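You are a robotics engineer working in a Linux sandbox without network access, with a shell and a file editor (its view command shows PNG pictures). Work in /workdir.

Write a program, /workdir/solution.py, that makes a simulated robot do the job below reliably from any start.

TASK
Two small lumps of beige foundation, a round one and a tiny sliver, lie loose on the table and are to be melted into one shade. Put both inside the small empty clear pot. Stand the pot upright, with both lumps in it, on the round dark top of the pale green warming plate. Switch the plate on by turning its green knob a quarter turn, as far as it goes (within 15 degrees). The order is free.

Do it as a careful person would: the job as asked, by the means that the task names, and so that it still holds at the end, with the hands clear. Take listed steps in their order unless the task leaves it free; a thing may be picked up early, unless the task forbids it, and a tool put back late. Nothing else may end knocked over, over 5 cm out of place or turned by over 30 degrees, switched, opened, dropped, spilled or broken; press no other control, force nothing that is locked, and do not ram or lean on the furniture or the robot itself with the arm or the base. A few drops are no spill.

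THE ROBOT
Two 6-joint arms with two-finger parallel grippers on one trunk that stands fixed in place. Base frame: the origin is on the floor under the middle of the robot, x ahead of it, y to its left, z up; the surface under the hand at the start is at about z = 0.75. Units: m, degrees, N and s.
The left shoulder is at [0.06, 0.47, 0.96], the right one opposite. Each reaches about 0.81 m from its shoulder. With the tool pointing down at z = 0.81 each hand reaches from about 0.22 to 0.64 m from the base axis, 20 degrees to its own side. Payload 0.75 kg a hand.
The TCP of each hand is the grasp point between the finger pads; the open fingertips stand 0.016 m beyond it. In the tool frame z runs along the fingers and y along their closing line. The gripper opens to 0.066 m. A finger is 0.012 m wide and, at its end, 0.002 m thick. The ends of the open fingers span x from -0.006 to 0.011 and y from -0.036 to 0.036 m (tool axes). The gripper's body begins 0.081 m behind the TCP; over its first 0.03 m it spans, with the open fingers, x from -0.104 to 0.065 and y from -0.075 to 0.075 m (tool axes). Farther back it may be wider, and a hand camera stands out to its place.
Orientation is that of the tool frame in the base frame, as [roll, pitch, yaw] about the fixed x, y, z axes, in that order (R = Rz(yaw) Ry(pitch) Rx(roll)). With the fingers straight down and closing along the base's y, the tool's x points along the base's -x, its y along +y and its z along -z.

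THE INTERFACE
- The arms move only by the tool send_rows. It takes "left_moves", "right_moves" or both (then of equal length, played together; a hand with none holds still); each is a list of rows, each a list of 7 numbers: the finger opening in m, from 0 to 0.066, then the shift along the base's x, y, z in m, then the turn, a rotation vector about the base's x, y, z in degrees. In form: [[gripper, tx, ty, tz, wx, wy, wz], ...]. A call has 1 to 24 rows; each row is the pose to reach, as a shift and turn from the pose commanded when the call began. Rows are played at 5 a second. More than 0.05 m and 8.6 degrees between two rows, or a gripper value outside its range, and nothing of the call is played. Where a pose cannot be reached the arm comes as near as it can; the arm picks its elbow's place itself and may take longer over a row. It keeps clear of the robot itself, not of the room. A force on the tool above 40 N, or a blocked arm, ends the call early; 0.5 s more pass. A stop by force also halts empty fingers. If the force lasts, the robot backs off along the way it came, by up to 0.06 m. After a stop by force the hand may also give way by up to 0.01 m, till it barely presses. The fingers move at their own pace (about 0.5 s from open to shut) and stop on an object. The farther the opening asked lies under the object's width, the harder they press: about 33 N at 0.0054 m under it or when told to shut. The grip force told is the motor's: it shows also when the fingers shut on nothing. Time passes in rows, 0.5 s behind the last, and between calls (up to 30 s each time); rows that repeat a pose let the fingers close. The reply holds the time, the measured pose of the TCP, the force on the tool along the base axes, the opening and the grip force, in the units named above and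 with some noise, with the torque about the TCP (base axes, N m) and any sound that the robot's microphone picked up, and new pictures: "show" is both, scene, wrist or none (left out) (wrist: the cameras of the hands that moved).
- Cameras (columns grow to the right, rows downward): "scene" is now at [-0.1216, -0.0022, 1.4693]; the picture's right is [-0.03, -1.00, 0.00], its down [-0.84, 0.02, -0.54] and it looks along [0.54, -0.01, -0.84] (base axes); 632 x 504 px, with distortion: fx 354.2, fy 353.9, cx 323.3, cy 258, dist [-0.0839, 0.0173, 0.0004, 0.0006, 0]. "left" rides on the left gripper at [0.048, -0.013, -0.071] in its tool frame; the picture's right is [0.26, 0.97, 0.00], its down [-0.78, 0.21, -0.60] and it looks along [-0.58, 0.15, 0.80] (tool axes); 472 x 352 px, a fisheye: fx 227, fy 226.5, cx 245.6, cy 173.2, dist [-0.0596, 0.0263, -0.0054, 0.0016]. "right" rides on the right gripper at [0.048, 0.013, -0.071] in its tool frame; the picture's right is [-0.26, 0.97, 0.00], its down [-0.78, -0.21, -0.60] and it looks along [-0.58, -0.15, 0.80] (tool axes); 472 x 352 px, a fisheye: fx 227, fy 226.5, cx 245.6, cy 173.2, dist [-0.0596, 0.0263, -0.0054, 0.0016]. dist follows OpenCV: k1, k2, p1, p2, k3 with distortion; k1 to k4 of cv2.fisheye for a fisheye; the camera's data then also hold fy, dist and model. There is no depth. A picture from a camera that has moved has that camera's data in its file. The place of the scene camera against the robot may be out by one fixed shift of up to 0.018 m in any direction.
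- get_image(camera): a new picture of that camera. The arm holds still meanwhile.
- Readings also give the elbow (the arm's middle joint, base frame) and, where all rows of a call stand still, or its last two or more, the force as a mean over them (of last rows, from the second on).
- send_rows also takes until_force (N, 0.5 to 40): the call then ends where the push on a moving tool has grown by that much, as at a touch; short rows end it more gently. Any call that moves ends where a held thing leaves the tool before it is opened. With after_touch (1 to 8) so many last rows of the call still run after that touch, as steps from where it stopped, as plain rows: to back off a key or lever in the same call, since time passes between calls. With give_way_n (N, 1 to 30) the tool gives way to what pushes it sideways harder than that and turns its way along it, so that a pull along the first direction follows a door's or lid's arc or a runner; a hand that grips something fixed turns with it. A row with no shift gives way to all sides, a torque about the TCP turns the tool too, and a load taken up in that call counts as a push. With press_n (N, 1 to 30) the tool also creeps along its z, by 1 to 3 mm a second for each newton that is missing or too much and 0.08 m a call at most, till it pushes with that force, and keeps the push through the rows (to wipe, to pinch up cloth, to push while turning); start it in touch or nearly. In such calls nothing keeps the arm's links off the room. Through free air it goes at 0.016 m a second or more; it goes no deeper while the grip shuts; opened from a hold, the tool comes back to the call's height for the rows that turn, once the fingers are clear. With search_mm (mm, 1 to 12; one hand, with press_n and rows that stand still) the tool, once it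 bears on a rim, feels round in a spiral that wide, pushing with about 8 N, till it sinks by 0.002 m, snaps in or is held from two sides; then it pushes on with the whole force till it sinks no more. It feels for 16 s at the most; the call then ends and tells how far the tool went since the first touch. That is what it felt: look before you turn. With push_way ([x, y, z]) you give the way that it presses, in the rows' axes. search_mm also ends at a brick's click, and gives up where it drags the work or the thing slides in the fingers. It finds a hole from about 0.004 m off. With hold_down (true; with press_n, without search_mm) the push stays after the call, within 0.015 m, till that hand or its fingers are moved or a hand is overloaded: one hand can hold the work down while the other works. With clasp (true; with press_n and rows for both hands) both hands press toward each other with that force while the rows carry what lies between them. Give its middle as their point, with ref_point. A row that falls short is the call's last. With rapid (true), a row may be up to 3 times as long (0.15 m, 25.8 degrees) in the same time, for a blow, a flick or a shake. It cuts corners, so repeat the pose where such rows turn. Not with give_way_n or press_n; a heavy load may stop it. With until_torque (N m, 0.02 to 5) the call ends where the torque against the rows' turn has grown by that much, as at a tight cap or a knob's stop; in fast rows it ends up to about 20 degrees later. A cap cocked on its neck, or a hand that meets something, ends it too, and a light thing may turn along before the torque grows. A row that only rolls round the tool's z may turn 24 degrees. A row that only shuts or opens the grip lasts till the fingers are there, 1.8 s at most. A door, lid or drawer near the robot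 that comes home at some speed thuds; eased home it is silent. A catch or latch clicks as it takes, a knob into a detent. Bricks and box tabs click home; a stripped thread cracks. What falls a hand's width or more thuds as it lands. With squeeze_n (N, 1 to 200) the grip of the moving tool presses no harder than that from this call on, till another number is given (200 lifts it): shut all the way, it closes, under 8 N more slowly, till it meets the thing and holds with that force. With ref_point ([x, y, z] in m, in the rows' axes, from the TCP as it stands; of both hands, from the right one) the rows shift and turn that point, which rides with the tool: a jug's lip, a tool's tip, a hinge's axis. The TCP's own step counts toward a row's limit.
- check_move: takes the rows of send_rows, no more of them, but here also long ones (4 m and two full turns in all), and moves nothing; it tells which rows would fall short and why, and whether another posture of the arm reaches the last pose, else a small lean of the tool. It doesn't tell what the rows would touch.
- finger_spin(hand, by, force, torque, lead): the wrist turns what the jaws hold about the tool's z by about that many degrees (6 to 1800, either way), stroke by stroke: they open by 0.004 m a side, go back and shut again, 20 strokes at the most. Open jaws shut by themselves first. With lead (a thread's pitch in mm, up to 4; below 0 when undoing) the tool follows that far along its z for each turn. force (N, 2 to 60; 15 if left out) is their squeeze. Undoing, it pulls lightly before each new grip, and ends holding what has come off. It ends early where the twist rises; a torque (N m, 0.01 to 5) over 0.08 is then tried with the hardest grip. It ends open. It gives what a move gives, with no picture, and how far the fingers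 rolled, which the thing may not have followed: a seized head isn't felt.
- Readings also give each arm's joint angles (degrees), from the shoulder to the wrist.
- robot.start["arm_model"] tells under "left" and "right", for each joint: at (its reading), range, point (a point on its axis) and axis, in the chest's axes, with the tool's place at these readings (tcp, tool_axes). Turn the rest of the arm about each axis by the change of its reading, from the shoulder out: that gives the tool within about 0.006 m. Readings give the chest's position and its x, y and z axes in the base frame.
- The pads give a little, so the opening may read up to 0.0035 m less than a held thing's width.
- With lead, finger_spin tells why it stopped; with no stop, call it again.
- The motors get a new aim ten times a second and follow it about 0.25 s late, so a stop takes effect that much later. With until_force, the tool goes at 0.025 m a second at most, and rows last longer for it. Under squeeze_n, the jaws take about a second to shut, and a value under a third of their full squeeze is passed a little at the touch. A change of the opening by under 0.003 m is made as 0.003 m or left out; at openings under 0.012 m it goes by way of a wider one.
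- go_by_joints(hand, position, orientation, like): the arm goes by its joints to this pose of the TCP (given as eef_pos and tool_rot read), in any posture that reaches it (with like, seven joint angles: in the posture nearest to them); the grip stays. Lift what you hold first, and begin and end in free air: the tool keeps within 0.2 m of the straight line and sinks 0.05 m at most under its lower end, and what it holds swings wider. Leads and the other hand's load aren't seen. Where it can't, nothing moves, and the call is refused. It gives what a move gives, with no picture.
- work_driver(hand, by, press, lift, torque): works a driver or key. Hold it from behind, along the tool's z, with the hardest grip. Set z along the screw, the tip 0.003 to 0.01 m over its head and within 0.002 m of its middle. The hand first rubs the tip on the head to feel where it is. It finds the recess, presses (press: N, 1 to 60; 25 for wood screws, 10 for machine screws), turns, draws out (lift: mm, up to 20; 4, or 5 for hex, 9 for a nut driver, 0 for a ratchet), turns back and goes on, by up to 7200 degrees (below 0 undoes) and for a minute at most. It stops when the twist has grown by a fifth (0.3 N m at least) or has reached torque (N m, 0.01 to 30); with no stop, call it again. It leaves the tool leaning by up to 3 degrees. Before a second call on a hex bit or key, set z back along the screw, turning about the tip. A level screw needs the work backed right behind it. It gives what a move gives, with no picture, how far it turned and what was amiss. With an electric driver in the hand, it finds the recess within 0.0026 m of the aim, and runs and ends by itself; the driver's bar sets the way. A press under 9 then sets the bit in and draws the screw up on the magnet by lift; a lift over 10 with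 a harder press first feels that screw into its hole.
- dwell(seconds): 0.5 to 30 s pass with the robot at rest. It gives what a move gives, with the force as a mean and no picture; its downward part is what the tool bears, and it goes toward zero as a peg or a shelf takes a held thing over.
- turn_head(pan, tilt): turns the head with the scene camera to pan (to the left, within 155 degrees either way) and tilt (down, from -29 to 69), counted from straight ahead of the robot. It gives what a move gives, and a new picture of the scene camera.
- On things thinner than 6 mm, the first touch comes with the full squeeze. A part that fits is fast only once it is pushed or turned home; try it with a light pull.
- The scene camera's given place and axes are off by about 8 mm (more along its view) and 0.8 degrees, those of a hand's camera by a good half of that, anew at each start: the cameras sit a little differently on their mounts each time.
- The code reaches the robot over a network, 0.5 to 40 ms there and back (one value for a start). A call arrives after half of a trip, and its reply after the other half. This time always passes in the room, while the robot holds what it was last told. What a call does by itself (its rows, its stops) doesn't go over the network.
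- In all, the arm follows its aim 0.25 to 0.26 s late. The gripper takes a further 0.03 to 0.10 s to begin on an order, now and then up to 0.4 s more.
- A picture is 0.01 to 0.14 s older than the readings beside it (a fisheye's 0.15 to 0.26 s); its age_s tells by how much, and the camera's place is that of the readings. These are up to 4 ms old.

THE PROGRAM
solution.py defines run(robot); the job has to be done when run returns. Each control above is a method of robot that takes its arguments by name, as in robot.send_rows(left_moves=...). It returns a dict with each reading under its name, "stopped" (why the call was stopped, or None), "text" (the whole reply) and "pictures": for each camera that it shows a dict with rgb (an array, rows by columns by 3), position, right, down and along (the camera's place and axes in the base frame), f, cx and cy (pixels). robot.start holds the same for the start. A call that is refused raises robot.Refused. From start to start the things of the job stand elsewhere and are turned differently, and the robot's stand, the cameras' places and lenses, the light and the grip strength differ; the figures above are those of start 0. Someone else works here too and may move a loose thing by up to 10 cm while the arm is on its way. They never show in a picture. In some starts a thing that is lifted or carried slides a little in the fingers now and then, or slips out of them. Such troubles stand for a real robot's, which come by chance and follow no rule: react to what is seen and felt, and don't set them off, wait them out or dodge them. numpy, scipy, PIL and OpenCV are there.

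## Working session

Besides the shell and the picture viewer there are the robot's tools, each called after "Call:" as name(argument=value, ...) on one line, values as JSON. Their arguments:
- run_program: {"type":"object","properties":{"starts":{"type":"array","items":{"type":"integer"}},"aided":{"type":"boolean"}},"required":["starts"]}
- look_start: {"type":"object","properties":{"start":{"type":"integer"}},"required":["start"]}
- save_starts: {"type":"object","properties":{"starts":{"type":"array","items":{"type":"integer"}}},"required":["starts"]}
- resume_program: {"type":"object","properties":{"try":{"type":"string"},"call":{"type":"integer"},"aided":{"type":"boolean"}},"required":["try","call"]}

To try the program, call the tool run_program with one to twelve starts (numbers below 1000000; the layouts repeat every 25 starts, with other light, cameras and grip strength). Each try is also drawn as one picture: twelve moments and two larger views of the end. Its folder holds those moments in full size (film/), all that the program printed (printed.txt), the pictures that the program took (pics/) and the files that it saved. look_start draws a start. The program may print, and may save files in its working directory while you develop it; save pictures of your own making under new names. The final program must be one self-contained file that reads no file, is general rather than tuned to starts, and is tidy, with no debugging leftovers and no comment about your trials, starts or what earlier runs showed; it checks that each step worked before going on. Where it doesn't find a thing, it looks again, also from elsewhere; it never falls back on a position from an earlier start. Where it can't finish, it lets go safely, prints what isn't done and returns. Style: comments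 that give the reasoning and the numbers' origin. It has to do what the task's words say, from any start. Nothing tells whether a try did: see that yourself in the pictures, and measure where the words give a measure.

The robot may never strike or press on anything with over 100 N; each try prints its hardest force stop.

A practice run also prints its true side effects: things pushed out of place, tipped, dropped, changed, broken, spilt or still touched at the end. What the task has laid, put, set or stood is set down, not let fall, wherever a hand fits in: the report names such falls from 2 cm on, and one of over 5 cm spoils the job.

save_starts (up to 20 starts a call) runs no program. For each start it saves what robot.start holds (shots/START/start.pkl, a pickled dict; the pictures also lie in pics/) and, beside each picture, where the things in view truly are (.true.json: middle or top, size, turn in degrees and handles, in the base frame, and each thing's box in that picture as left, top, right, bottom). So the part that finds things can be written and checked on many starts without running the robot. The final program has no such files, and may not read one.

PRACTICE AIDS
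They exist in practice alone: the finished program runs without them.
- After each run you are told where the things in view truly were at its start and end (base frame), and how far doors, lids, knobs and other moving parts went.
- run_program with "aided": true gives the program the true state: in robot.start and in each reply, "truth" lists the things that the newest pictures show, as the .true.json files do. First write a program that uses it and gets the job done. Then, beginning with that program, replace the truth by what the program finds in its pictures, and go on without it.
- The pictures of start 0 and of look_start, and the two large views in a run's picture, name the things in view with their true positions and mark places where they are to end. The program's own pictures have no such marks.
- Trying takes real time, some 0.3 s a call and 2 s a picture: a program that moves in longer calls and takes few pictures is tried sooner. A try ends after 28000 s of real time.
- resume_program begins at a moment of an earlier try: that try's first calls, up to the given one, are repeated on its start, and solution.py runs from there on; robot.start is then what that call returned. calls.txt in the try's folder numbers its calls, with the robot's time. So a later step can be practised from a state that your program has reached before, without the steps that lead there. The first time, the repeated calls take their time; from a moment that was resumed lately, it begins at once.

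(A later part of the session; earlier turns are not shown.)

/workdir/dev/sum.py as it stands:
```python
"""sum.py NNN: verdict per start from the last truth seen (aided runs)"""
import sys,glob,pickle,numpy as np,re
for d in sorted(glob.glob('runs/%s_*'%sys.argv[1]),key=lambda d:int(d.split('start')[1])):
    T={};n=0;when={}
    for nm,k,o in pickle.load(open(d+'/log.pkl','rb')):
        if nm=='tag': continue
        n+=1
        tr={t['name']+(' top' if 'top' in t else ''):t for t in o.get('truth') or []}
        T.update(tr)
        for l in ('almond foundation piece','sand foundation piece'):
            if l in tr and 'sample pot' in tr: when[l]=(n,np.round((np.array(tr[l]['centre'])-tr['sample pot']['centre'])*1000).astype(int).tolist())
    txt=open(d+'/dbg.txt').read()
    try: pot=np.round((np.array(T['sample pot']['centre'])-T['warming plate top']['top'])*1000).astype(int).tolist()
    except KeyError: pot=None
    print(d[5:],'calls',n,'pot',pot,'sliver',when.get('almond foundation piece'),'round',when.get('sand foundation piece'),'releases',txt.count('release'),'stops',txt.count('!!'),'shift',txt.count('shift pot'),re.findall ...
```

Call:
run_program(starts=[91,92,93,94,95,96,97,98,99,102,103,107], aided=true)

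```text
start 91: the program ran to its end; ended at 362 s after 242 calls; force stops 0; side effects: none; picture: runs/046_start91/film.png
truly, at the start (base frame, m): almond foundation piece middle [0.269, 0.1, 0.753]; sample pot middle [0.388, 0.052, 0.758], turned -162.0 degrees; sand foundation piece middle [0.289, 0.02, 0.756]; warming plate top [0.713, 0.237, 0.774], turned -86.0 degrees; warming plate knob middle [0.652, 0.2, 0.779], turned to 0.0 degrees (shut 0.0, open 90.0); foundation brush middle [0.435, 0.203, 0.757], turned 88.0 degrees; small lip brush middle [0.465, 0.191, 0.754], turned 93.0 degrees; green cosmetic spatula middle [0.489, -0.067, 0.756], turned 6.0 degrees; metal tamper middle [0.525, 0.12, 0.775], turned -90.0 degrees
truly, at the end (base frame, m): sample pot middle [0.711, 0.233, 0.783], turned -131.0 degrees; sand foundation piece middle [0.712, 0.229, 0.783]; warming plate top [0.71, 0.235, 0.774], turned -87.0 degrees; warming plate knob middle [0.648, 0.2, 0.779], turned to 90.0 degrees (shut 0.0, open 90.0); foundation brush middle [0.435, 0.203, 0.757], turned 88.0 degrees; amber foundation middle [0.623, -0.379, 0.797], slid to -0.0 (shut 0.0, open 0.015); small lip brush middle [0.465, 0.191, 0.754], turned 93.0 degrees; cocoa foundation stick middle [0.63, -0.456, 0.784], turned 90.0 degrees; chestnut foundation stick middle [0.627, -0.415, 0.784], turned 90.0 degrees; amber foundation stick middle [0.623, -0.379, 0.784], turned 90.0 degrees
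truly, parts that move: warming plate knob turns from 0 (shut) to 90 (open) degrees: 0 at the start, 0 to 90 on the way, 90 at the end; chestnut foundation slides from 0 (shut) to 15 (open) mm: -0 at the start, -0 to -0 on the way, -0 at the end; amber foundation slides from 0 (shut) to 15 (open) mm: -0 at the start, -0 to -0 on the way, -0 at the end; toffee foundation slides from 0 (shut) to 15 (open) mm: -0 at the start, -0 to -0 on the way, -0 at the end; palette lid turns from 0 (shut) to 175 (open) degrees: -0 at the start, -0 to -0 on the way, -0 at the end; sand foundation slides from 0 (shut) to 15 (open) mm: -0 at the start, -0 to -0 on the way, -0 at the end; sand stick twist base turns from 0 (shut) to 900 (open) degrees: -0 at the start, -0 to -0 on the way, -0 at the end; top organiser drawer slides from 0 (shut) to 90 (open) mm: 0 at the start, 0 to 0 on the way, 0 at the end

start 92: the program ran to its end; ended at 394 s after 267 calls; force stops 0; side effects: none; picture: runs/046_start92/film.png
truly, at the start (base frame, m): sample pot middle [0.334, 0.078, 0.758], turned 110.0 degrees; sand foundation piece middle [0.339, 0.02, 0.756]; warming plate top [0.719, 0.198, 0.774], turned -111.0 degrees; warming plate knob middle [0.648, 0.191, 0.779], turned to 0.0 degrees (shut 0.0, open 90.0); foundation brush middle [0.485, 0.203, 0.757], turned 88.0 degrees; small lip brush middle [0.516, 0.19, 0.754], turned 93.0 degrees; metal tamper middle [0.575, 0.12, 0.775], turned -90.0 degrees; green cosmetic spatula middle [0.539, -0.067, 0.756], turned 6.0 degrees; warming plate middle [0.706, 0.203, 0.762], turned -111.0 degrees
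truly, at the end (base frame, m): sample pot middle [0.716, 0.195, 0.783], turned 143.0 degrees; sand foundation piece middle [0.715, 0.192, 0.784]; warming plate top [0.72, 0.193, 0.774], turned -111.0 degrees; warming plate knob middle [0.649, 0.186, 0.779], turned to 90.0 degrees (shut 0.0, open 90.0); foundation brush middle [0.485, 0.203, 0.757], turned 88.0 degrees
truly, parts that move: warming plate knob turns from 0 (shut) to 90 (open) degrees: 0 at the start, 0 to 90 on the way, 90 at the end; palette lid turns from 0 (shut) to 175 (open) degrees: -0 at the start, -0 to -0 on the way, -0 at the end; sand foundation slides from 0 (shut) to 15 (open) mm: -0 at the start, -0 to -0 on the way, -0 at the end; sand stick twist base turns from 0 (shut) to 900 (open) degrees: -0 at the start, -0 to -0 on the way, -0 at the end; top organiser drawer slides from 0 (shut) to 90 (open) mm: 0 at the start, 0 to 0 on the way, 0 at the end; middle organiser drawer slides from 0 (shut) to 90 (open) mm: 0 at the start, 0 to 0 on the way, 0 at the end; bottom organiser drawer slides from 0 (shut) to 90 (open) mm: 0 at the start, 0 to 0 on the way, 0 at the end

start 93: the program ran to its end; ended at 358 s after 233 calls; force stops 0; side effects: none; picture: runs/046_start93/film.png
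truly, at the start (base frame, m): almond foundation piece middle [0.269, 0.1, 0.753]; sample pot middle [0.331, 0.134, 0.758], turned 93.0 degrees; sand foundation piece middle [0.289, 0.02, 0.756]; warming plate top [0.769, 0.229, 0.774], turned -74.0 degrees; warming plate knob middle [0.716, 0.18, 0.779], turned to 0.0 degrees (shut 0.0, open 90.0); green cosmetic spatula middle [0.489, -0.067, 0.756], turned 6.0 degrees; foundation brush middle [0.435, 0.203, 0.757], turned 88.0 degrees; small lip brush middle [0.466, 0.19, 0.754], turned 93.0 degrees; metal tamper middle [0.525, 0.12, 0.775], turned -90.0 degrees; brush cup middle [0.75, 0.38, 0.795], turned -90.0 degrees; palette lid middle [0.64, -0.1, 0.762], turned to -0.0 degrees (shut 0.0, open 175.0); black makeup palette middle [0.64, -0.1, 0.756], turned -89.0 degrees; sand foundation middle [0.613, -0.228, 0.797], slid to -0.0 (shut 0.0, open 0.015)
truly, at the end (base frame, m): almond foundation piece middle [0.762, 0.241, 0.782]; sample pot middle [0.756, 0.233, 0.783], turned 124.0 degrees; sand foundation piece middle [0.755, 0.229, 0.783]; warming plate top [0.762, 0.229, 0.774], turned -83.0 degrees; warming plate knob middle [0.702, 0.189, 0.779], turned to 90.0 degrees (shut 0.0, open 90.0); foundation brush middle [0.435, 0.203, 0.757], turned 88.0 degrees; small lip brush middle [0.466, 0.19, 0.754], turned 93.0 degrees; chestnut foundation stick middle [0.626, -0.415, 0.784], turned 90.0 degrees; cocoa foundation stick middle [0.63, -0.456, 0.784], turned 90.0 degrees; amber foundation stick middle [0.623, -0.379, 0.784], turned 90.0 degrees; toffee foundation stick middle [0.617, -0.344, 0.784], turned 90.0 degrees
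truly, parts that move: warming plate knob turns from 0 (shut) to 90 (open) degrees: 0 at the start, 0 to 90 on the way, 90 at the end; palette lid turns from 0 (shut) to 175 (open) degrees: -0 at the start, -0 to -0 on the way, -0 at the end; sand foundation slides from 0 (shut) to 15 (open) mm: -0 at the start, -0 to -0 on the way, -0 at the end; toffee foundation slides from 0 (shut) to 15 (open) mm: -0 at the start, -0 to -0 on the way, -0 at the end; honey foundation slides from 0 (shut) to 15 (open) mm: -0 at the start, -0 to -0 on the way, -0 at the end; sand stick twist base turns from 0 (shut) to 900 (open) degrees: -0 at the start, -0 to -0 on the way, -0 at the end; amber foundation slides from 0 (shut) to 15 (open) mm: -0 at the start, -0 to -0 on the way, -0 at the end; top organiser drawer slides from 0 (shut) to 90 (open) mm: 0 at the start, 0 to 0 on the way, 0 at the end

start 94: the program ran to its end; ended at 380 s after 250 calls; force stops 0; side effects: none; picture: runs/046_start94/film.png
truly, at the start (base frame, m): almond foundation piece middle [0.269, 0.2, 0.753]; sample pot middle [0.328, 0.059, 0.758], turned -141.0 degrees; sand foundation piece middle [0.289, 0.12, 0.756]; warming plate top [0.769, 0.329, 0.774], turned -124.0 degrees; warming plate knob middle [0.698, 0.338, 0.779], turned to 0.0 degrees (shut 0.0, open 90.0); green cosmetic spatula middle [0.489, 0.033, 0.756], turned 6.0 degrees; foundation brush middle [0.435, 0.303, 0.757], turned 88.0 degrees; sand foundation middle [0.613, -0.128, 0.797], slid to -0.0 (shut 0.0, open 0.015); white work board middle [0.57, -0.145, 0.751], turned -88.0 degrees; small lip brush middle [0.466, 0.29, 0.754], turned 93.0 degrees; sand foundation stick middle [0.613,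 -0.128, 0.784], turned 90.0 degrees; almond foundation stick middle [0.616, -0.17, 0.784], turned 90.0 degrees; honey foundation middle [0.62, -0.21, 0.797], slid to -0.0 (shut 0.0, open 0.015); palette lid middle [0.64, 0.0, 0.762], turned to -0.0 degrees (shut 0.0, open 175.0); metal tamper middle [0.525, 0.22, 0.775], turned -90.0 degrees; honey foundation stick middle [0.62, -0.21, 0.784], turned 90.0 degrees
truly, at the end (base frame, m): sample pot middle [0.766, 0.329, 0.783], turned -82.0 degrees; sand foundation piece middle [0.765, 0.324, 0.783]; warming plate top [0.768, 0.327, 0.774], turned -125.0 degrees; warming plate knob middle [0.698, 0.338, 0.779], turned to 90.0 degrees (shut 0.0, open 90.0); foundation brush middle [0.435, 0.303, 0.757], turned 88.0 degrees; small lip brush middle [0.466, 0.29, 0.754], turned 93.0 degrees; black hand towel middle [0.582, -0.568, 0.757], its own corners [[0.452, -0.404, 0.755], [0.453, -0.711, 0.755], [0.461, -0.707, 0.76], [0.463, -0.403, 0.76]], 53% lying open; metal tamper middle [0.525, 0.22, 0.775], turned -90.0 degrees; white work board middle [0.581, -0.575, 0.751], turned -88.0 degrees; scale cover middle [0.344, -0.85, 0.822], turned to 115.0 degrees (shut 0.0, open 115.0)
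truly, parts that move: warming plate knob turns from 0 (shut) to 90 (open) degrees: 0 at the start, 0 to 90 on the way, 90 at the end; sand foundation slides from 0 (shut) to 15 (open) mm: -0 at the start, -0 to -0 on the way, -0 at the end; honey foundation slides from 0 (shut) to 15 (open) mm: -0 at the start, -0 to -0 on the way, -0 at the end; palette lid turns from 0 (shut) to 175 (open) degrees: -0 at the start, -0 to -0 on the way, -0 at the end; cocoa foundation slides from 0 (shut) to 15 (open) mm: -0 at the start, -0 to -0 on the way, -0 at the end; scale cover turns from 0 (shut) to 115 (open) degrees: 115 at the start, 115 to 115 on the way, 115 at the end; top organiser drawer slides from 0 (shut) to 90 (open) mm: 0 at the start, 0 to 0 on the way, 0 at the end; middle organiser drawer slides from 0 (shut) to 90 (open) mm: 0 at the start, 0 to 0 on the way, 0 at the end

start 95: the program ran to its end; ended at 307 s after 213 calls; force stops 0; side effects: none; picture: runs/046_start95/film.png
truly, at the start (base frame, m): sample pot middle [0.409, 0.064, 0.758], turned 153.0 degrees; sand foundation piece middle [0.289, 0.07, 0.756]; warming plate top [0.622, 0.286, 0.774], turned -100.0 degrees; warming plate knob middle [0.553, 0.266, 0.779], turned to 0.0 degrees (shut 0.0, open 90.0); foundation brush middle [0.435, 0.253, 0.757], turned 88.0 degrees; small lip brush middle [0.465, 0.241, 0.754], turned 93.0 degrees; warming plate middle [0.609, 0.289, 0.762], turned -100.0 degrees; metal tamper middle [0.525, 0.17, 0.775], turned -90.0 degrees; green cosmetic spatula middle [0.489, -0.017, 0.756], turned 6.0 degrees; brush cup middle [0.75, 0.43, 0.795], turned -90.0 degrees; warming plate cord middle [0.788, 0.31, 0.76]; white work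 board middle [0.57, -0.195, 0.751], turned -88.0 degrees
truly, at the end (base frame, m): sample pot middle [0.623, 0.28, 0.783], turned -175.0 degrees; sand foundation piece middle [0.621, 0.276, 0.785]; warming plate top [0.626, 0.282, 0.774], turned -105.0 degrees; warming plate knob middle [0.556, 0.267, 0.779], turned to 90.0 degrees (shut 0.0, open 90.0); foundation brush middle [0.435, 0.253, 0.757], turned 88.0 degrees; small lip brush middle [0.465, 0.241, 0.754], turned 93.0 degrees; black hand towel middle [0.582, -0.618, 0.757], its own corners [[0.452, -0.454, 0.755], [0.453, -0.761, 0.755], [0.461, -0.757, 0.76], [0.463, -0.452, 0.76]], 53% lying open; cocoa foundation stick middle [0.63, -0.406, 0.784], turned 90.0 degrees; amber foundation middle [0.623, -0.329, 0.797], slid to -0.0 (shut 0.0, open 0.015)
truly, parts that move: warming plate knob turns from 0 (shut) to 90 (open) degrees: 0 at the start, 0 to 90 on the way, 90 at the end; cocoa foundation slides from 0 (shut) to 15 (open) mm: -0 at the start, -0 to -0 on the way, -0 at the end; chestnut foundation slides from 0 (shut) to 15 (open) mm: -0 at the start, -0 to -0 on the way, -0 at the end; amber foundation slides from 0 (shut) to 15 (open) mm: -0 at the start, -0 to -0 on the way, -0 at the end; palette lid turns from 0 (shut) to 175 (open) degrees: -0 at the start, -0 to -0 on the way, -0 at the end; sand stick twist base turns from 0 (shut) to 900 (open) degrees: -0 at the start, -0 to -0 on the way, -0 at the end; top organiser drawer slides from 0 (shut) to 90 (open) mm: 0 at the start, 0 to 0 on the way, 0 at the end; middle organiser drawer slides from 0 (shut) to 90 (open) mm: 0 at the start, 0 to 0 on the way, 0 at the end

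start 96: the program ran to its end; ended at 382 s after 256 calls; force stops 0; side effects: none; picture: runs/046_start96/film.png
truly, at the start (base frame, m): almond foundation piece middle [0.269, 0.1, 0.753]; sample pot middle [0.305, 0.211, 0.758], turned 86.0 degrees; sand foundation piece middle [0.289, 0.02, 0.756]; warming plate top [0.769, 0.228, 0.774], turned -169.0 degrees; warming plate knob middle [0.725, 0.285, 0.779], turned to 0.0 degrees (shut 0.0, open 90.0); green cosmetic spatula middle [0.489, -0.067, 0.756], turned 6.0 degrees; metal tamper middle [0.525, 0.12, 0.775], turned -90.0 degrees; foundation brush middle [0.435, 0.203, 0.757], turned 88.0 degrees; small lip brush middle [0.466, 0.19, 0.754], turned 93.0 degrees; palette lid middle [0.64, -0.1, 0.762], turned to -0.0 degrees (shut 0.0, open 175.0); black makeup palette middle [0.64, -0.1, 0.756], turned -89.0 degrees; white work board middle [0.57, -0.245, 0.751], turned -88.0 degrees; sand cream pan middle [0.662, -0.073, 0.756], turned -90.0 degrees
truly, at the end (base frame, m): sample pot middle [0.766, 0.227, 0.783], turned 115.0 degrees; sand foundation piece middle [0.766, 0.224, 0.783]; warming plate top [0.772, 0.223, 0.774], turned -167.0 degrees; warming plate knob middle [0.727, 0.278, 0.779], turned to 90.0 degrees (shut 0.0, open 90.0); foundation brush middle [0.435, 0.203, 0.757], turned 88.0 degrees; small lip brush middle [0.466, 0.19, 0.754], turned 93.0 degrees; cocoa foundation stick middle [0.63, -0.456, 0.784], turned 90.0 degrees; chestnut foundation stick middle [0.626, -0.415, 0.784], turned 90.0 degrees; amber foundation stick middle [0.623, -0.379, 0.784], turned 90.0 degrees; toffee foundation stick middle [0.617, -0.344, 0.784], turned 90.0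 degrees
truly, parts that move: warming plate knob turns from 0 (shut) to 90 (open) degrees: 0 at the start, 0 to 90 on the way, 90 at the end; palette lid turns from 0 (shut) to 175 (open) degrees: -0 at the start, -0 to -0 on the way, -0 at the end; sand foundation slides from 0 (shut) to 15 (open) mm: -0 at the start, -0 to -0 on the way, -0 at the end; top organiser drawer slides from 0 (shut) to 90 (open) mm: 0 at the start, 0 to 0 on the way, 0 at the end; middle organiser drawer slides from 0 (shut) to 90 (open) mm: 0 at the start, 0 to 0 on the way, 0 at the end; bottom organiser drawer slides from 0 (shut) to 90 (open) mm: 0 at the start, 0 to 0 on the way, 0 at the end

start 97: the program ran to its end; ended at 380 s after 244 calls; force stops 0; side effects: none; picture: runs/046_start97/film.png
truly, at the start (base frame, m): almond foundation piece middle [0.269, 0.05, 0.753]; sample pot middle [0.323, 0.193, 0.758], turned 158.0 degrees; sand foundation piece middle [0.288, -0.03, 0.756]; warming plate top [0.769, 0.179, 0.774], turned -160.0 degrees; warming plate knob middle [0.717, 0.228, 0.779], turned to 0.0 degrees (shut 0.0, open 90.0); green cosmetic spatula middle [0.489, -0.117, 0.756], turned 6.0 degrees; metal tamper middle [0.525, 0.07, 0.775], turned -90.0 degrees; foundation brush middle [0.435, 0.153, 0.757], turned 88.0 degrees; small lip brush middle [0.466, 0.14, 0.754], turned 93.0 degrees
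truly, at the end (base frame, m): sample pot middle [0.751, 0.186, 0.783], turned -178.0 degrees; sand foundation piece middle [0.748, 0.184, 0.784]; warming plate top [0.752, 0.184, 0.774], turned -159.0 degrees; warming plate knob middle [0.7, 0.233, 0.779], turned to 90.0 degrees (shut 0.0, open 90.0); amber foundation middle [0.622, -0.429, 0.797], slid to -0.0 (shut 0.0, open 0.015); chestnut foundation middle [0.626, -0.465, 0.797], slid to -0.0 (shut 0.0, open 0.015); honey foundation middle [0.62, -0.36, 0.797], slid to -0.0 (shut 0.0, open 0.015); amber foundation stick middle [0.622, -0.429, 0.784], turned 90.0 degrees; toffee foundation stick middle [0.617, -0.394, 0.784], turned 90.0 degrees; chestnut foundation stick middle [0.626, -0.465, 0.784], turned 90.0 degrees; cocoa foundation stick middle [0.63, -0.506, 0.784], turned 90.0 degrees; almond foundation middle [0.616, -0.32, 0.797], slid to -0.0 (shut 0.0, open 0.015); honey foundation stick middle [0.62, -0.36, 0.784], turned 90.0 degrees
truly, parts that move: warming plate knob turns from 0 (shut) to 90 (open) degrees: 0 at the start, 0 to 90 on the way, 90 at the end; amber foundation slides from 0 (shut) to 15 (open) mm: -0 at the start, -0 to -0 on the way, -0 at the end; chestnut foundation slides from 0 (shut) to 15 (open) mm: -0 at the start, -0 to -0 on the way, -0 at the end; cocoa foundation slides from 0 (shut) to 15 (open) mm: -0 at the start, -0 to -0 on the way, -0 at the end; honey foundation slides from 0 (shut) to 15 (open) mm: -0 at the start, -0 to -0 on the way, -0 at the end; almond foundation slides from 0 (shut) to 15 (open) mm: -0 at the start, -0 to -0 on the way, -0 at the end; palette lid turns from 0 (shut) to 175 (open) degrees: -0 at the start, -0 to -0 on the way, -0 at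 the end; sand foundation slides from 0 (shut) to 15 (open) mm: -0 at the start, -0 to -0 on the way, -0 at the end

start 98: the program ran to its end; ended at 444 s after 299 calls; force stops 0; side effects: none; picture: runs/046_start98/film.png
truly, at the start (base frame, m): almond foundation piece middle [0.319, 0.15, 0.753]; sample pot middle [0.337, 0.122, 0.758], turned 38.0 degrees; sand foundation piece middle [0.339, 0.07, 0.756]; warming plate top [0.818, 0.279, 0.774], turned -113.0 degrees; warming plate knob middle [0.747, 0.274, 0.779], turned to 0.0 degrees (shut 0.0, open 90.0); foundation brush middle [0.485, 0.253, 0.757], turned 88.0 degrees; green cosmetic spatula middle [0.539, -0.017, 0.756], turned 6.0 degrees; small lip brush middle [0.516, 0.24, 0.754], turned 93.0 degrees; metal tamper middle [0.575, 0.17, 0.775], turned -90.0 degrees; sand foundation middle [0.663, -0.178, 0.797], slid to -0.0 (shut 0.0, open 0.015); white work board middle [0.62, -0.195, 0.751], turned -88.0 degrees; sand foundation stick middle [0.663, -0.178, 0.784], turned 90.0 degrees; almond foundation stick middle [0.666, -0.22, 0.784], turned 90.0 degrees; palette lid middle [0.69, -0.05, 0.762], turned to -0.0 degrees (shut 0.0, open 175.0); black makeup palette middle [0.69, -0.05, 0.756], turned -89.0 degrees; honey foundation stick middle [0.67, -0.26, 0.784], turned 90.0 degrees
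truly, at the end (base frame, m): almond foundation piece middle [0.793, 0.288, 0.785]; sample pot middle [0.788, 0.282, 0.783], turned 76.0 degrees; sand foundation piece middle [0.786, 0.279, 0.784]; warming plate top [0.791, 0.28, 0.774], turned -121.0 degrees; warming plate knob middle [0.72, 0.286, 0.779], turned to 90.0 degrees (shut 0.0, open 90.0); foundation brush middle [0.485, 0.253, 0.757], turned 88.0 degrees; small lip brush middle [0.516, 0.24, 0.754], turned 93.0 degrees
truly, parts that move: warming plate knob turns from 0 (shut) to 90 (open) degrees: 0 at the start, 0 to 90 on the way, 90 at the end; sand foundation slides from 0 (shut) to 15 (open) mm: -0 at the start, -0 to -0 on the way, -0 at the end; palette lid turns from 0 (shut) to 175 (open) degrees: -0 at the start, -0 to -0 on the way, -0 at the end; sand stick twist base turns from 0 (shut) to 900 (open) degrees: -0 at the start, -0 to -0 on the way, -0 at the end; top organiser drawer slides from 0 (shut) to 90 (open) mm: 0 at the start, 0 to 0 on the way, 0 at the end; middle organiser drawer slides from 0 (shut) to 90 (open) mm: 0 at the start, 0 to 0 on the way, 0 at the end; bottom organiser drawer slides from 0 (shut) to 90 (open) mm: 0 at the start, 0 to 0 on the way, 0 at the end

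start 99: the program ran to its end; ended at 364 s after 238 calls; force stops 0; side effects: none; picture: runs/046_start99/film.png
truly, at the start (base frame, m): almond foundation piece middle [0.269, 0.15, 0.753]; sample pot middle [0.444, 0.078, 0.758], turned 174.0 degrees; sand foundation piece middle [0.289, 0.07, 0.756]; warming plate top [0.769, 0.279, 0.774], turned -166.0 degrees; warming plate knob middle [0.722, 0.334, 0.779], turned to 0.0 degrees (shut 0.0, open 90.0); green cosmetic spatula middle [0.489, -0.017, 0.756], turned 6.0 degrees; foundation brush middle [0.435, 0.253, 0.757], turned 88.0 degrees; small lip brush middle [0.465, 0.241, 0.754], turned 93.0 degrees; metal tamper middle [0.525, 0.17, 0.775], turned -90.0 degrees; sand foundation middle [0.613, -0.177, 0.797], slid to -0.0 (shut 0.0, open 0.015); white work board middle [0.57, -0.195, 0.751], turned -88.0 degrees; sand foundation stick middle [0.613, -0.177, 0.784], turned 90.0 degrees; palette lid middle [0.64, -0.05, 0.762], turned to -0.0 degrees (shut 0.0, open 175.0); almond foundation middle [0.616, -0.22, 0.797], slid to -0.0 (shut 0.0, open 0.015); black makeup palette middle [0.64, -0.05, 0.756], turned -89.0 degrees; sand stick twist base middle [0.613, -0.177, 0.753], turned to -0.0 degrees (shut 0.0, open 900.0)
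truly, at the end (base frame, m): sample pot middle [0.762, 0.288, 0.783], turned -156.0 degrees; sand foundation piece middle [0.758, 0.288, 0.784]; warming plate top [0.762, 0.286, 0.774], turned -173.0 degrees; warming plate knob middle [0.723, 0.345, 0.779], turned to 90.0 degrees (shut 0.0, open 90.0); foundation brush middle [0.435, 0.253, 0.757], turned 88.0 degrees; small lip brush middle [0.465, 0.241, 0.754], turned 93.0 degrees; black hand towel middle [0.582, -0.618, 0.757], its own corners [[0.452, -0.454, 0.755], [0.453, -0.761, 0.755], [0.461, -0.757, 0.76], [0.463, -0.452, 0.76]], 53% lying open; cocoa foundation stick middle [0.63, -0.406, 0.784], turned 90.0 degrees
truly, parts that move: warming plate knob turns from 0 (shut) to 90 (open) degrees: 0 at the start, 0 to 90 on the way, 90 at the end; sand foundation slides from 0 (shut) to 15 (open) mm: -0 at the start, -0 to -0 on the way, -0 at the end; palette lid turns from 0 (shut) to 175 (open) degrees: -0 at the start, -0 to -0 on the way, -0 at the end; almond foundation slides from 0 (shut) to 15 (open) mm: -0 at the start, -0 to -0 on the way, -0 at the end; sand stick twist base turns from 0 (shut) to 900 (open) degrees: -0 at the start, -0 to -0 on the way, -0 at the end; amber foundation slides from 0 (shut) to 15 (open) mm: -0 at the start, -0 to -0 on the way, -0 at the end; top organiser drawer slides from 0 (shut) to 90 (open) mm: 0 at the start, 0 to 0 on the way, 0 at the end; middle organiser drawer slides from 0 (shut) to 90 (open) mm: 0 at the start, 0 to 0 on the way, 0 at the end

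start 102: the program ran to its end; ended at 394 s after 251 calls; force stops 0; side effects: none; picture: runs/046_start102/film.png
truly, at the start (base frame, m): almond foundation piece middle [0.269, 0.05, 0.753]; sample pot middle [0.318, 0.127, 0.758], turned 134.0 degrees; sand foundation piece middle [0.288, -0.03, 0.756]; warming plate top [0.769, 0.179, 0.774], turned -170.0 degrees; warming plate knob middle [0.726, 0.236, 0.779], turned to 0.0 degrees (shut 0.0, open 90.0); foundation brush middle [0.435, 0.153, 0.757], turned 88.0 degrees; metal tamper middle [0.525, 0.07, 0.775], turned -90.0 degrees; green cosmetic spatula middle [0.489, -0.117, 0.756], turned 6.0 degrees; small lip brush middle [0.466, 0.14, 0.754], turned 93.0 degrees; palette lid middle [0.64, -0.15, 0.762], turned to -0.0 degrees (shut 0.0, open 175.0); black makeup palette middle [0.64, -0.15, 0.756], turned -89.0 degrees
truly, at the end (base frame, m): sample pot middle [0.748, 0.19, 0.783], turned 159.0 degrees; sand foundation piece middle [0.746, 0.187, 0.784]; warming plate top [0.753, 0.188, 0.774], turned -174.0 degrees; warming plate knob middle [0.715, 0.249, 0.779], turned to 90.0 degrees (shut 0.0, open 90.0); amber foundation stick middle [0.622, -0.429, 0.784], turned 90.0 degrees; chestnut foundation stick middle [0.626, -0.465, 0.784], turned 90.0 degrees; toffee foundation stick middle [0.617, -0.394, 0.784], turned 90.0 degrees; cocoa foundation stick middle [0.63, -0.506, 0.784], turned 90.0 degrees; honey foundation stick middle [0.62, -0.36, 0.784], turned 90.0 degrees
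truly, parts that move: warming plate knob turns from 0 (shut) to 90 (open) degrees: 0 at the start, 0 to 90 on the way, 90 at the end; palette lid turns from 0 (shut) to 175 (open) degrees: -0 at the start, -0 to -0 on the way, -0 at the end; sand foundation slides from 0 (shut) to 15 (open) mm: -0 at the start, -0 to -0 on the way, -0 at the end; top organiser drawer slides from 0 (shut) to 90 (open) mm: 0 at the start, 0 to 0 on the way, 0 at the end; middle organiser drawer slides from 0 (shut) to 90 (open) mm: 0 at the start, 0 to 0 on the way, 0 at the end; bottom organiser drawer slides from 0 (shut) to 90 (open) mm: 0 at the start, 0 to 0 on the way, 0 at the end

start 103: the program ran to its end; ended at 437 s after 286 calls; force stops 0; side effects: none; picture: runs/046_start103/film.png
truly, at the start (base frame, m): almond foundation piece middle [0.319, 0.1, 0.753]; sample pot middle [0.263, 0.076, 0.758], turned -145.0 degrees; sand foundation piece middle [0.339, 0.02, 0.756]; warming plate top [0.819, 0.229, 0.774], turned -179.0 degrees; warming plate knob middle [0.785, 0.292, 0.779], turned to 0.0 degrees (shut 0.0, open 90.0); foundation brush middle [0.485, 0.203, 0.757], turned 88.0 degrees; green cosmetic spatula middle [0.539, -0.067, 0.756], turned 6.0 degrees; small lip brush middle [0.515, 0.191, 0.754], turned 93.0 degrees; metal tamper middle [0.575, 0.12, 0.775], turned -90.0 degrees; white work board middle [0.62, -0.245, 0.751], turned -88.0 degrees; sand foundation stick middle [0.663, -0.227, 0.784], turned 90.0 degrees; palette lid middle [0.69, -0.1, 0.762], turned to -0.0 degrees (shut 0.0, open 175.0); black makeup palette middle [0.69, -0.1, 0.756], turned -89.0 degrees; almond foundation stick middle [0.666, -0.27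, 0.784], turned 90.0 degrees
truly, at the end (base frame, m): sample pot middle [0.77, 0.254, 0.783], turned -99.0 degrees; sand foundation piece middle [0.77, 0.248, 0.783]; warming plate top [0.785, 0.248, 0.774], turned -176.0 degrees; warming plate knob middle [0.749, 0.31, 0.779], turned to 90.0 degrees (shut 0.0, open 90.0); foundation brush middle [0.485, 0.203, 0.757], turned 88.0 degrees
truly, parts that move: warming plate knob turns from 0 (shut) to 90 (open) degrees: 0 at the start, 0 to 90 on the way, 90 at the end; palette lid turns from 0 (shut) to 175 (open) degrees: -0 at the start, -0 to -0 on the way, -0 at the end; sand foundation slides from 0 (shut) to 15 (open) mm: -0 at the start, -0 to -0 on the way, -0 at the end; sand stick twist base turns from 0 (shut) to 900 (open) degrees: -0 at the start, -0 to -0 on the way, -0 at the end; top organiser drawer slides from 0 (shut) to 90 (open) mm: 0 at the start, 0 to 0 on the way, 0 at the end; middle organiser drawer slides from 0 (shut) to 90 (open) mm: 0 at the start, 0 to 0 on the way, 0 at the end; bottom organiser drawer slides from 0 (shut) to 90 (open) mm: 0 at the start, 0 to 0 on the way, 0 at the end

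start 107: the program ran to its end; ended at 422 s after 272 calls; force stops 0; side effects: none; picture: runs/046_start107/film.png
truly, at the start (base frame, m): almond foundation piece middle [0.319, 0.1, 0.753]; sample pot middle [0.417, 0.127, 0.758], turned -101.0 degrees; sand foundation piece middle [0.339, 0.02, 0.756]; warming plate top [0.819, 0.229, 0.774], turned -170.0 degrees; warming plate knob middle [0.776, 0.286, 0.779], turned to 0.0 degrees (shut 0.0, open 90.0); green cosmetic spatula middle [0.539, -0.067, 0.756], turned 6.0 degrees; foundation brush middle [0.485, 0.203, 0.757], turned 88.0 degrees; small lip brush middle [0.515, 0.191, 0.754], turned 93.0 degrees; metal tamper middle [0.575, 0.12, 0.775], turned -90.0 degrees; palette lid middle [0.69, -0.1, 0.762], turned to -0.0 degrees (shut 0.0, open 175.0); black makeup palette middle [0.69, -0.1, 0.756], turned -89.0 degrees; white work board middle [0.62, -0.245, 0.751], turned -88.0 degrees; sand foundation stick middle [0.663, -0.227, 0.784], turned 90.0 degrees; sand cream pan middle [0.712, -0.073, 0.756], turned -90.0 degrees
truly, at the end (base frame, m): sample pot middle [0.773, 0.247, 0.783], turned -75.0 degrees; sand foundation piece middle [0.772, 0.243, 0.783]; warming plate top [0.782, 0.242, 0.774], turned -165.0 degrees; warming plate knob middle [0.735, 0.295, 0.779], turned to 90.0 degrees (shut 0.0, open 90.0); foundation brush middle [0.485, 0.203, 0.757], turned 88.0 degrees
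truly, parts that move: warming plate knob turns from 0 (shut) to 90 (open) degrees: 0 at the start, 0 to 90 on the way, 90 at the end; palette lid turns from 0 (shut) to 175 (open) degrees: -0 at the start, -0 to -0 on the way, -0 at the end; sand stick twist base turns from 0 (shut) to 900 (open) degrees: -0 at the start, -0 to -0 on the way, -0 at the end; top organiser drawer slides from 0 (shut) to 90 (open) mm: 0 at the start, 0 to 0 on the way, 0 at the end; middle organiser drawer slides from 0 (shut) to 90 (open) mm: 0 at the start, 0 to 0 on the way, 0 at the end; bottom organiser drawer slides from 0 (shut) to 90 (open) mm: 0 at the start, 0 to 0 on the way, 0 at the end
```

```bash
cd /workdir && python dev/sum.py 046; wc -l fin/main.py; sed -n 1,330p fin/main.py
```

```text
046_start91 calls 243 pot [1, -2, 9] sliver (202, [5, 7, -1]) round (243, [1, -4, 0]) releases 2 stops 0 shift 0 []
046_start92 calls 268 pot [-4, 2, 9] sliver (244, [9, 2, 2]) round (268, [-1, -3, 1]) releases 2 stops 0 shift 1 []
046_start93 calls 234 pot [-6, 4, 9] sliver (234, [6, 8, -1]) round (234, [-1, -4, 0]) releases 2 stops 0 shift 0 []
046_start94 calls 251 pot [-2, 2, 9] sliver (251, [3, 8, -4]) round (251, [-1, -5, 0]) releases 2 stops 0 shift 1 []
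046_start95 calls 214 pot [-3, -2, 9] sliver (211, [2, 10, 1]) round (214, [-2, -4, 2]) releases 2 stops 0 shift 0 []
046_start96 calls 257 pot [-6, 4, 9] sliver (218, [5, 8, -3]) round (257, [0, -3, 0]) releases 2 stops 0 shift 1 []
046_start97 calls 245 pot [-1, 2, 9] sliver (199, [4, 6, -4]) round (245, [-3, -2, 1]) releases 3 stops 0 shift 0 []
046_start98 calls 300 pot [-3, 2, 9] sliver (300, [5, 6, 2]) round (300, [-2, -3, 1]) releases 5 stops 0 shift 1 []
046_start99 calls 239 pot [0, 2, 9] sliver (239, [3, 9, -2]) round (239, [-4, 0, 1]) releases 3 stops 0 shift 0 []
046_start102 calls 252 pot [-5, 2, 9] sliver (211, [6, 6, -2]) round (252, [-2, -3, 1]) releases 3 stops 0 shift 0 []
046_start103 calls 287 pot [-15, 6, 9] sliver (244, [8, 6, -2]) round (287, [0, -6, 0]) releases 3 stops 0 shift 1 []
046_start107 calls 273 pot [-9, 5, 9] sliver (273, [2, 9, 4]) round (273, [-1, -4, 0]) releases 5 stops 0 shift 0 []
1458 fin/main.py
"""Put two lumps of foundation into the clear pot, stand it on the warming plate, switch that on.

The plan:
 1. The head camera surveys the table. The arm nearer to the plate does all the work.
 2. That arm is calibrated on the round lump: its readings are millimetres and degrees out,
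    while the sliver is under 4 mm thick and the pot's mouth 25 mm wide.
 3. The knob comes first (the order is free), because the light plate shifts as it is worked,
    which would shake a pot standing on it.
 4. The sliver goes in before the round lump, which would hide it; then the pot goes on the plate.
Every step is checked by sight or touch. One that fails raises Setback; the hand then puts down
what it holds, and the job goes on from a new survey.

Lengths are in m and angles in degrees, except joint angles (radians) and areas (square mm).
"""
import contextlib
from collections import namedtuple

import cv2
import numpy as np
from scipy import ndimage, optimize
from scipy.spatial.transform import Rotation

DEG = np.pi / 180
UP = np.array([0.0, 0.0, 1.0])

# From the robot's description.
TABLE = 0.75
OPEN = 0.066
TIP = np.array([0.004, 0.0, 0.016])  # between the fingers' ends, from the TCP in tool axes

# The shapes of the things, as measured in pictures of them.
LUMPS = ("sliver", "round")  # 10 x 3.5 x 6 mm, and 15 mm across by 12 mm high
POT_R, POT_H = 0.0155, 0.017
RIM_R, RIM_H = 0.0128, 0.014  # the dark ring that the inner edge of the pot's mouth shows as
RADIUS = {"sliver": 0.005, "round": 0.0075, "pot": POT_R}
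DISC_R, DISC_H, DISC_Z = 0.045, 0.002, TABLE + 0.024  # the plate's dark top; DISC_Z is its face
KNOB_R, KNOB_H, KNOB_Z = 0.0103, 0.014, TABLE + 0.022  # KNOB_Z is the knob's foot
KNOB_TO_DISC = 0.072
POINTER_OFF = 153  # from the line knob -> disc to the knob's white line when off; on is clockwise

# Heights of the fingertips.
LOW_Z = TABLE + 0.046  # with a lump: well over the pot, yet under the 5 cm that nothing may fall
CARRY_Z = TABLE + 0.068  # takes a held thing over the tools on the table, up to 5 cm tall
TRAVEL_Z = TABLE + 0.085  # the same with a margin for the quicker moves of the empty hand
HIGH_Z = TABLE + 0.125  # puts the whole plate into the hand camera's view


class Setback(Exception):
    """A step did not work out; the message says what was seen or felt."""


class NotFound(Setback):
    """A search for a thing came up empty."""


# ---------------------------------------------------------------------------------- geometry

def rot_y(a):
    c, s = np.cos(a), np.sin(a)
    return np.array([[c, 0, s], [0, 1, 0], [-s, 0, c]])


def rot_z(a):
    c, s = np.cos(a), np.sin(a)
    return np.array([[c, -s, 0], [s, c, 0], [0, 0, 1]])


def heading(v):
    return np.arctan2(v[1], v[0]) / DEG


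def along(degrees):
    return np.array([np.cos(degrees * DEG), np.sin(degrees * DEG), 0.0])


def wrap(angle, period=360):
    return (angle + period / 2) % period - period / 2


def apart(a, b):
    """Distance as seen from above."""
    return np.hypot(a[0] - b[0], a[1] - b[1])


def at_height(p, z):
    return np.array([p[0], p[1], z])


def circle(radius, z, count, facing=0.0, span=360.0):
    """Points on a level circle, or on an arc of it that is centred on the heading facing."""
    angles = (facing + span * ((np.arange(count) + 0.5) / count - 0.5)) * DEG
    return np.c_[radius * np.cos(angles), radius * np.sin(angles), np.full(count, z)]


def crossing(lines):
    """The point nearest to some lines, each given by two points."""
    across = [np.eye(3) - np.outer(b - a, b - a) / np.sum((b - a) ** 2) for a, b in lines]
    return np.linalg.solve(sum(across), sum(m @ a for m, (a, _) in zip(across, lines)))


def table_grid(x, y):
    return np.stack(np.broadcast_arrays(x[:, None], y, TABLE), -1)


# A plan of the table as far as the arms reach. A cell is about a pixel of the head camera.
CELL = 0.002
GRID = table_grid(np.arange(0.18, 1.0, CELL), np.arange(-0.65, 0.65, CELL))


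def cell(place):
    index = np.round((place - GRID[0, 0])[:2] / CELL).astype(int)
    return tuple(np.clip(index, 0, np.array(GRID.shape[:2]) - 1))


# ------------------------------------------------------------------------------------ vision

class View:
    """One picture, with the place and the lens of the camera that took it."""

    def __init__(self, picture):
        self.rgb = np.asarray(picture["rgb"]).astype(np.float32)
        self.grey = self.rgb.mean(2)
        self.white = np.percentile(self.grey, 80)  # the white top fills much of every picture
        self.warm, self.green = self.colours()
        self.place = np.array(picture["position"], float)
        axes = np.array([picture["right"], picture["down"], picture["along"]], float).T
        self.axes = Rotation.from_matrix(axes).as_matrix()
        self.focal = np.array([picture["f"], picture.get("fy", picture["f"])])
        self.centre = np.array([picture["cx"], picture["cy"]])
        self.dist = np.array(picture.get("dist", np.zeros(5)), float)
        self.fisheye = picture.get("model") == "fisheye"

    def colours(self):
        """How beige and how green each pixel is, whatever the brightness and the colour cast.

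        The bright pixels, mostly table, define grey, where both measures are 0. The 30 in the
        divisor keeps the grain of dark pixels from counting as colour.
        """
        bright = self.rgb[(self.grey > np.percentile(self.grey, 55)) & (self.rgb.max(2) < 250)]
        cast = np.median(bright / bright.mean(1, keepdims=True), 0) if len(bright) else 1
        rgb = blur(self.rgb, 0.7) / cast
        red, green, blue = np.moveaxis(rgb / (rgb.sum(2, keepdims=True) + 30), 2, 0)
        return red - blue, green - 0.7 * red - 0.3 * blue

    def project(self, points):
        """The pixels of points, by OpenCV's two lens models."""
        v, k = (np.asarray(points) - self.place) @ self.axes, self.dist
        if self.fisheye:
            r = np.hypot(v[..., 0], v[..., 1]) + 1e-12
            t = np.arctan2(r, v[..., 2])
            u = v[..., :2] * (t * np.polyval([*k[3::-1], 1], t * t) / r)[..., None]
        else:
            x, y = v[..., 0] / v[..., 2], v[..., 1] / v[..., 2]
            r2 = x * x + y * y
            g = np.polyval([k[4], k[1], k[0], 1], r2)
            u = np.stack([x * g + 2 * k[2] * x * y + k[3] * (r2 + 2 * x * x),
                          y * g + 2 * k[3] * x * y + k[2] * (r2 + 2 * y * y)], -1)
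        return u * self.focal + self.centre

    def rays(self, pixels):
        pixels = np.asarray(pixels, float)
        undistort = cv2.fisheye.undistortPoints if self.fisheye else cv2.undistortPoints
        u = ((pixels - self.centre) / self.focal).reshape(-1, 1, 2)
        v = np.c_[undistort(u, np.eye(3), self.dist).reshape(-1, 2), np.ones(len(u))]
        v /= np.linalg.norm(v, axis=1, keepdims=True)
        return (v @ self.axes.T).reshape(pixels.shape[:-1] + (3,))

    def to_level(self, points, z):
        """Points slid along their lines of sight to height z; known heights stand in for depth."""
        d = points - self.place
        return self.place + d * ((z - self.place[2]) / np.minimum(d[..., 2], -0.02))[..., None]

    def on_level(self, pixels, z):
        return self.to_level(self.place + self.rays(pixels), z)

    def sight_axes(self, point):
        """Three unit rows: one along the line of sight to the point, two across it."""
        return np.linalg.svd((point - self.place)[None])[2]

    def pixels_per_mm(self, point):
        return self.focal[0] / np.linalg.norm(point - self.place) / 1000

    def from_above(self, image, points):
        """An image's values at a grid of points; 0 outside it or over 60 degrees off its axis."""
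        offset = points - self.place
        ahead = offset @ self.axes[:, 2] > 0.5 * np.linalg.norm(offset, axis=-1)
        pixels = np.full(points.shape[:2] + (2,), -9, np.float32)
        pixels[ahead] = self.project(points[ahead])
        return cv2.remap(image.astype(np.float32), pixels, None, cv2.INTER_LINEAR)


class HandView(View):
    """A hand camera's picture. It keeps the arm's readings, so that a calibration can move it."""

    def __init__(self, picture, arm):
        super().__init__(picture)
        tcp, tool = arm.read_pose()
        self.readings = arm.read_joints(), tcp, tool
        self.mount = (self.place - tcp) @ tool, tool.T @ self.axes
        self.correct(arm)

    def correct(self, arm):
        self.tcp, self.tool = arm.corrected(*self.readings)
        self.place = self.tcp + self.tool @ (self.mount[0] + arm.camera_shift)
        self.axes = self.tool @ self.mount[1]
        return self


def blur(image, sigma):
    return cv2.GaussianBlur(image, (0, 0), sigma)


def sample(image, pixels):
    return ndimage.map_coordinates(image, [pixels[..., 1], pixels[..., 0]], order=1, mode="nearest")


def largest(mask):
    labels, _ = ndimage.label(mask)
    return labels == 1 + np.argmax(np.bincount(labels.ravel(), minlength=2)[1:])


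def on_ring(plan, cells):
    """For each cell of a plan, the values at 32 points on a circle of that many cells round it."""
    shifts = np.round(circle(cells, 0, 32)[:, :2]).astype(int)
    return np.array([np.roll(plan, shift, (0, 1)) for shift in shifts])


def peaks(plan, points, count):
    """The highest local maxima of a plan, as (value, point)."""
    tops = (plan == ndimage.maximum_filter(plan, 21)) & (plan > 0)
    return sorted(zip(plan[tops], points[tops]), key=lambda top: -top[0])[:count]


def best_fit(view, score, guess, radius, step):
    """Move guess across the line of sight, then freely, to where score is best."""
    frame = view.sight_axes(guess)
    grid = guess + np.mgrid[-radius:radius:step, -radius:radius:step].reshape(2, -1).T @ frame[1:]
    guess = grid[np.argmax(score(grid[:, None]))]
    simplex = np.eye(4, 3, -1) * [4 * step, step, step]  # depth tells least, so it steps widest
    fit = optimize.minimize(lambda x: -score(guess + x @ frame), np.zeros(3),
                            method="Nelder-Mead", options={"initial_simplex": simplex})
    return guess + fit.x @ frame, -fit.fun


def bare_table(view):
    """The cells of GRID that show the open white top: bright, colourless and without edges."""
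    grey = blur(view.grey, 1.0)
    smooth = cv2.morphologyEx(grey, cv2.MORPH_GRADIENT, np.ones((3, 3))) <= 0.07 * grey
    bare = (grey > 0.55 * view.white) & (np.abs(view.warm) < 0.025) & smooth
    return largest(ndimage.binary_opening(view.from_above(bare, GRID) > 0.5, iterations=3))


# size: the outline's least and greatest width; clear: the share of bare table around it.
Lump = namedtuple("Lump", "kind place pixels size clear")


def find_lumps(view):
    """Small beige blobs that lie on bare table."""
    # A hand camera shows a lump up to 60 pixels wide and with a warmth of 0.1 or more. In the
    # head camera the sliver covers a few pixels, and blur leaves it a third of its colour.
    widest, least = (61, 0.05) if view.fisheye else (21, 0.016)
    background = cv2.morphologyEx(blur(view.warm, 2), cv2.MORPH_OPEN, np.ones((widest, widest)))
    warm = view.warm - background  # without wood and other large warm areas
    labels, _ = ndimage.label(warm > least)
    lumps = []
    for label, (rows, cols) in enumerate(ndimage.find_objects(labels), 1):
        blob = labels[rows, cols] == label
        level = np.percentile(warm[rows, cols][blob], 75)
        if blob.sum() < 3 or max(blob.shape) > widest or (view.fisheye and level < 0.085):
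            continue
        # A blurred edge lies where half of the colour is left; it is traced to 1/3 pixel.
        pixels = np.mgrid[cols.start - 8:cols.stop + 8:1 / 3, rows.start - 8:rows.stop + 8:1 / 3]
        pixels = pixels.transpose(1, 2, 0)
        on_blob = sample(np.pad(blob, 1) * 1.0, pixels + 1 - [cols.start, rows.start]) > 0
        inside = ndimage.binary_fill_holes(on_blob & (sample(warm, pixels) > level / 2))
        lumps.append(measure_lump(view, pixels, inside))
    return [lump for lump in lumps if lump]


def measure_lump(view, pixels, inside):
    """The Lump that fills the inside of a window of pixels, or None if it is something else."""
    middle = pixels[inside].mean(0)
    place = view.on_level(middle, TABLE + 0.005)
    # An ellipse is four standard deviations wide; the 0.7 pixels of blur are taken off.
    spread = np.linalg.eigvalsh(np.cov(view.rays(pixels[inside]).T))[1:]
    spread = np.maximum(spread - (0.7 / view.focal[0]) ** 2, 0)
    size = 4 * np.sqrt(spread) * np.linalg.norm(place - view.place)
    across = np.sqrt(size.prod())  # about 7 mm for the sliver and 15 mm for the round lump

    # The beige of a stick or a palette has a dark holder beside it; a loose lump has table.
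    distance = ndimage.distance_transform_edt(~inside) / 3
    around = sample(view.grey, pixels[(distance > 3) & (distance < 6)])
    ground = np.percentile(around, 70)
    clear = np.mean(around > 0.75 * ground)
    loose = clear > 0.6 and ground > 0.5 * view.white
    darker = np.percentile(sample(view.grey, pixels[inside]), 25) < 0.9 * ground

    longest = 0.032 if clear > 0.92 else 0.024  # a lump that was squeezed is longer
    fits = (0.004 if view.fisheye else 0) <= across < 0.021 and size[1] < longest
    reachable = 0.17 < place[0] < 0.85 and abs(place[1]) < 0.6
    if not (loose and darker and fits and reachable):
        return None
    kind, half_height = ("round", 0.006) if across > 0.013 else ("sliver", 0.003)
    return Lump(kind, view.on_level(middle, TABLE + half_height), pixels[inside], size, clear)


def beige_at(view, place, radius):
    """What is beige within radius of the line of sight to place, as points level with it."""
    grid = np.mgrid[-radius:radius:0.0005, -radius:radius:0.0005].reshape(2, -1).T
    points = place + grid[np.hypot(*grid.T) < radius] @ view.sight_axes(place)[1:]
    beige = sample(view.warm, view.project(points)) > 0.06  # about half of a lump's warmth
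    return view.to_level(points[beige], place[2])


def area(patch):
    """The size of a patch from beige_at, whose points are 0.5 mm apart."""
    return len(patch) / 4


def find_rims(view, grid, filled=False):
    """Where on a grid the pot may stand, as (score, place); a whole rim scores 1.

    All that shows of the clear pot is a faint ring, some 5 % darker than the table on both
    sides of it. Each of 32 points on the ring votes. A line that is half as bright as its
    surroundings belongs to something opaque.
    """
    points, step = grid + RIM_H * UP, grid[1, 0, 0] - grid[0, 0, 0]
    sigma, beside = (0.9, 0.0028) if view.fisheye else (0.4, 0.0045)  # clear of the line's blur
    rings = (RIM_R + np.array([-beside, 0, beside])) / step
    light = np.log(view.from_above(blur(view.grey, sigma), points) + 20)
```

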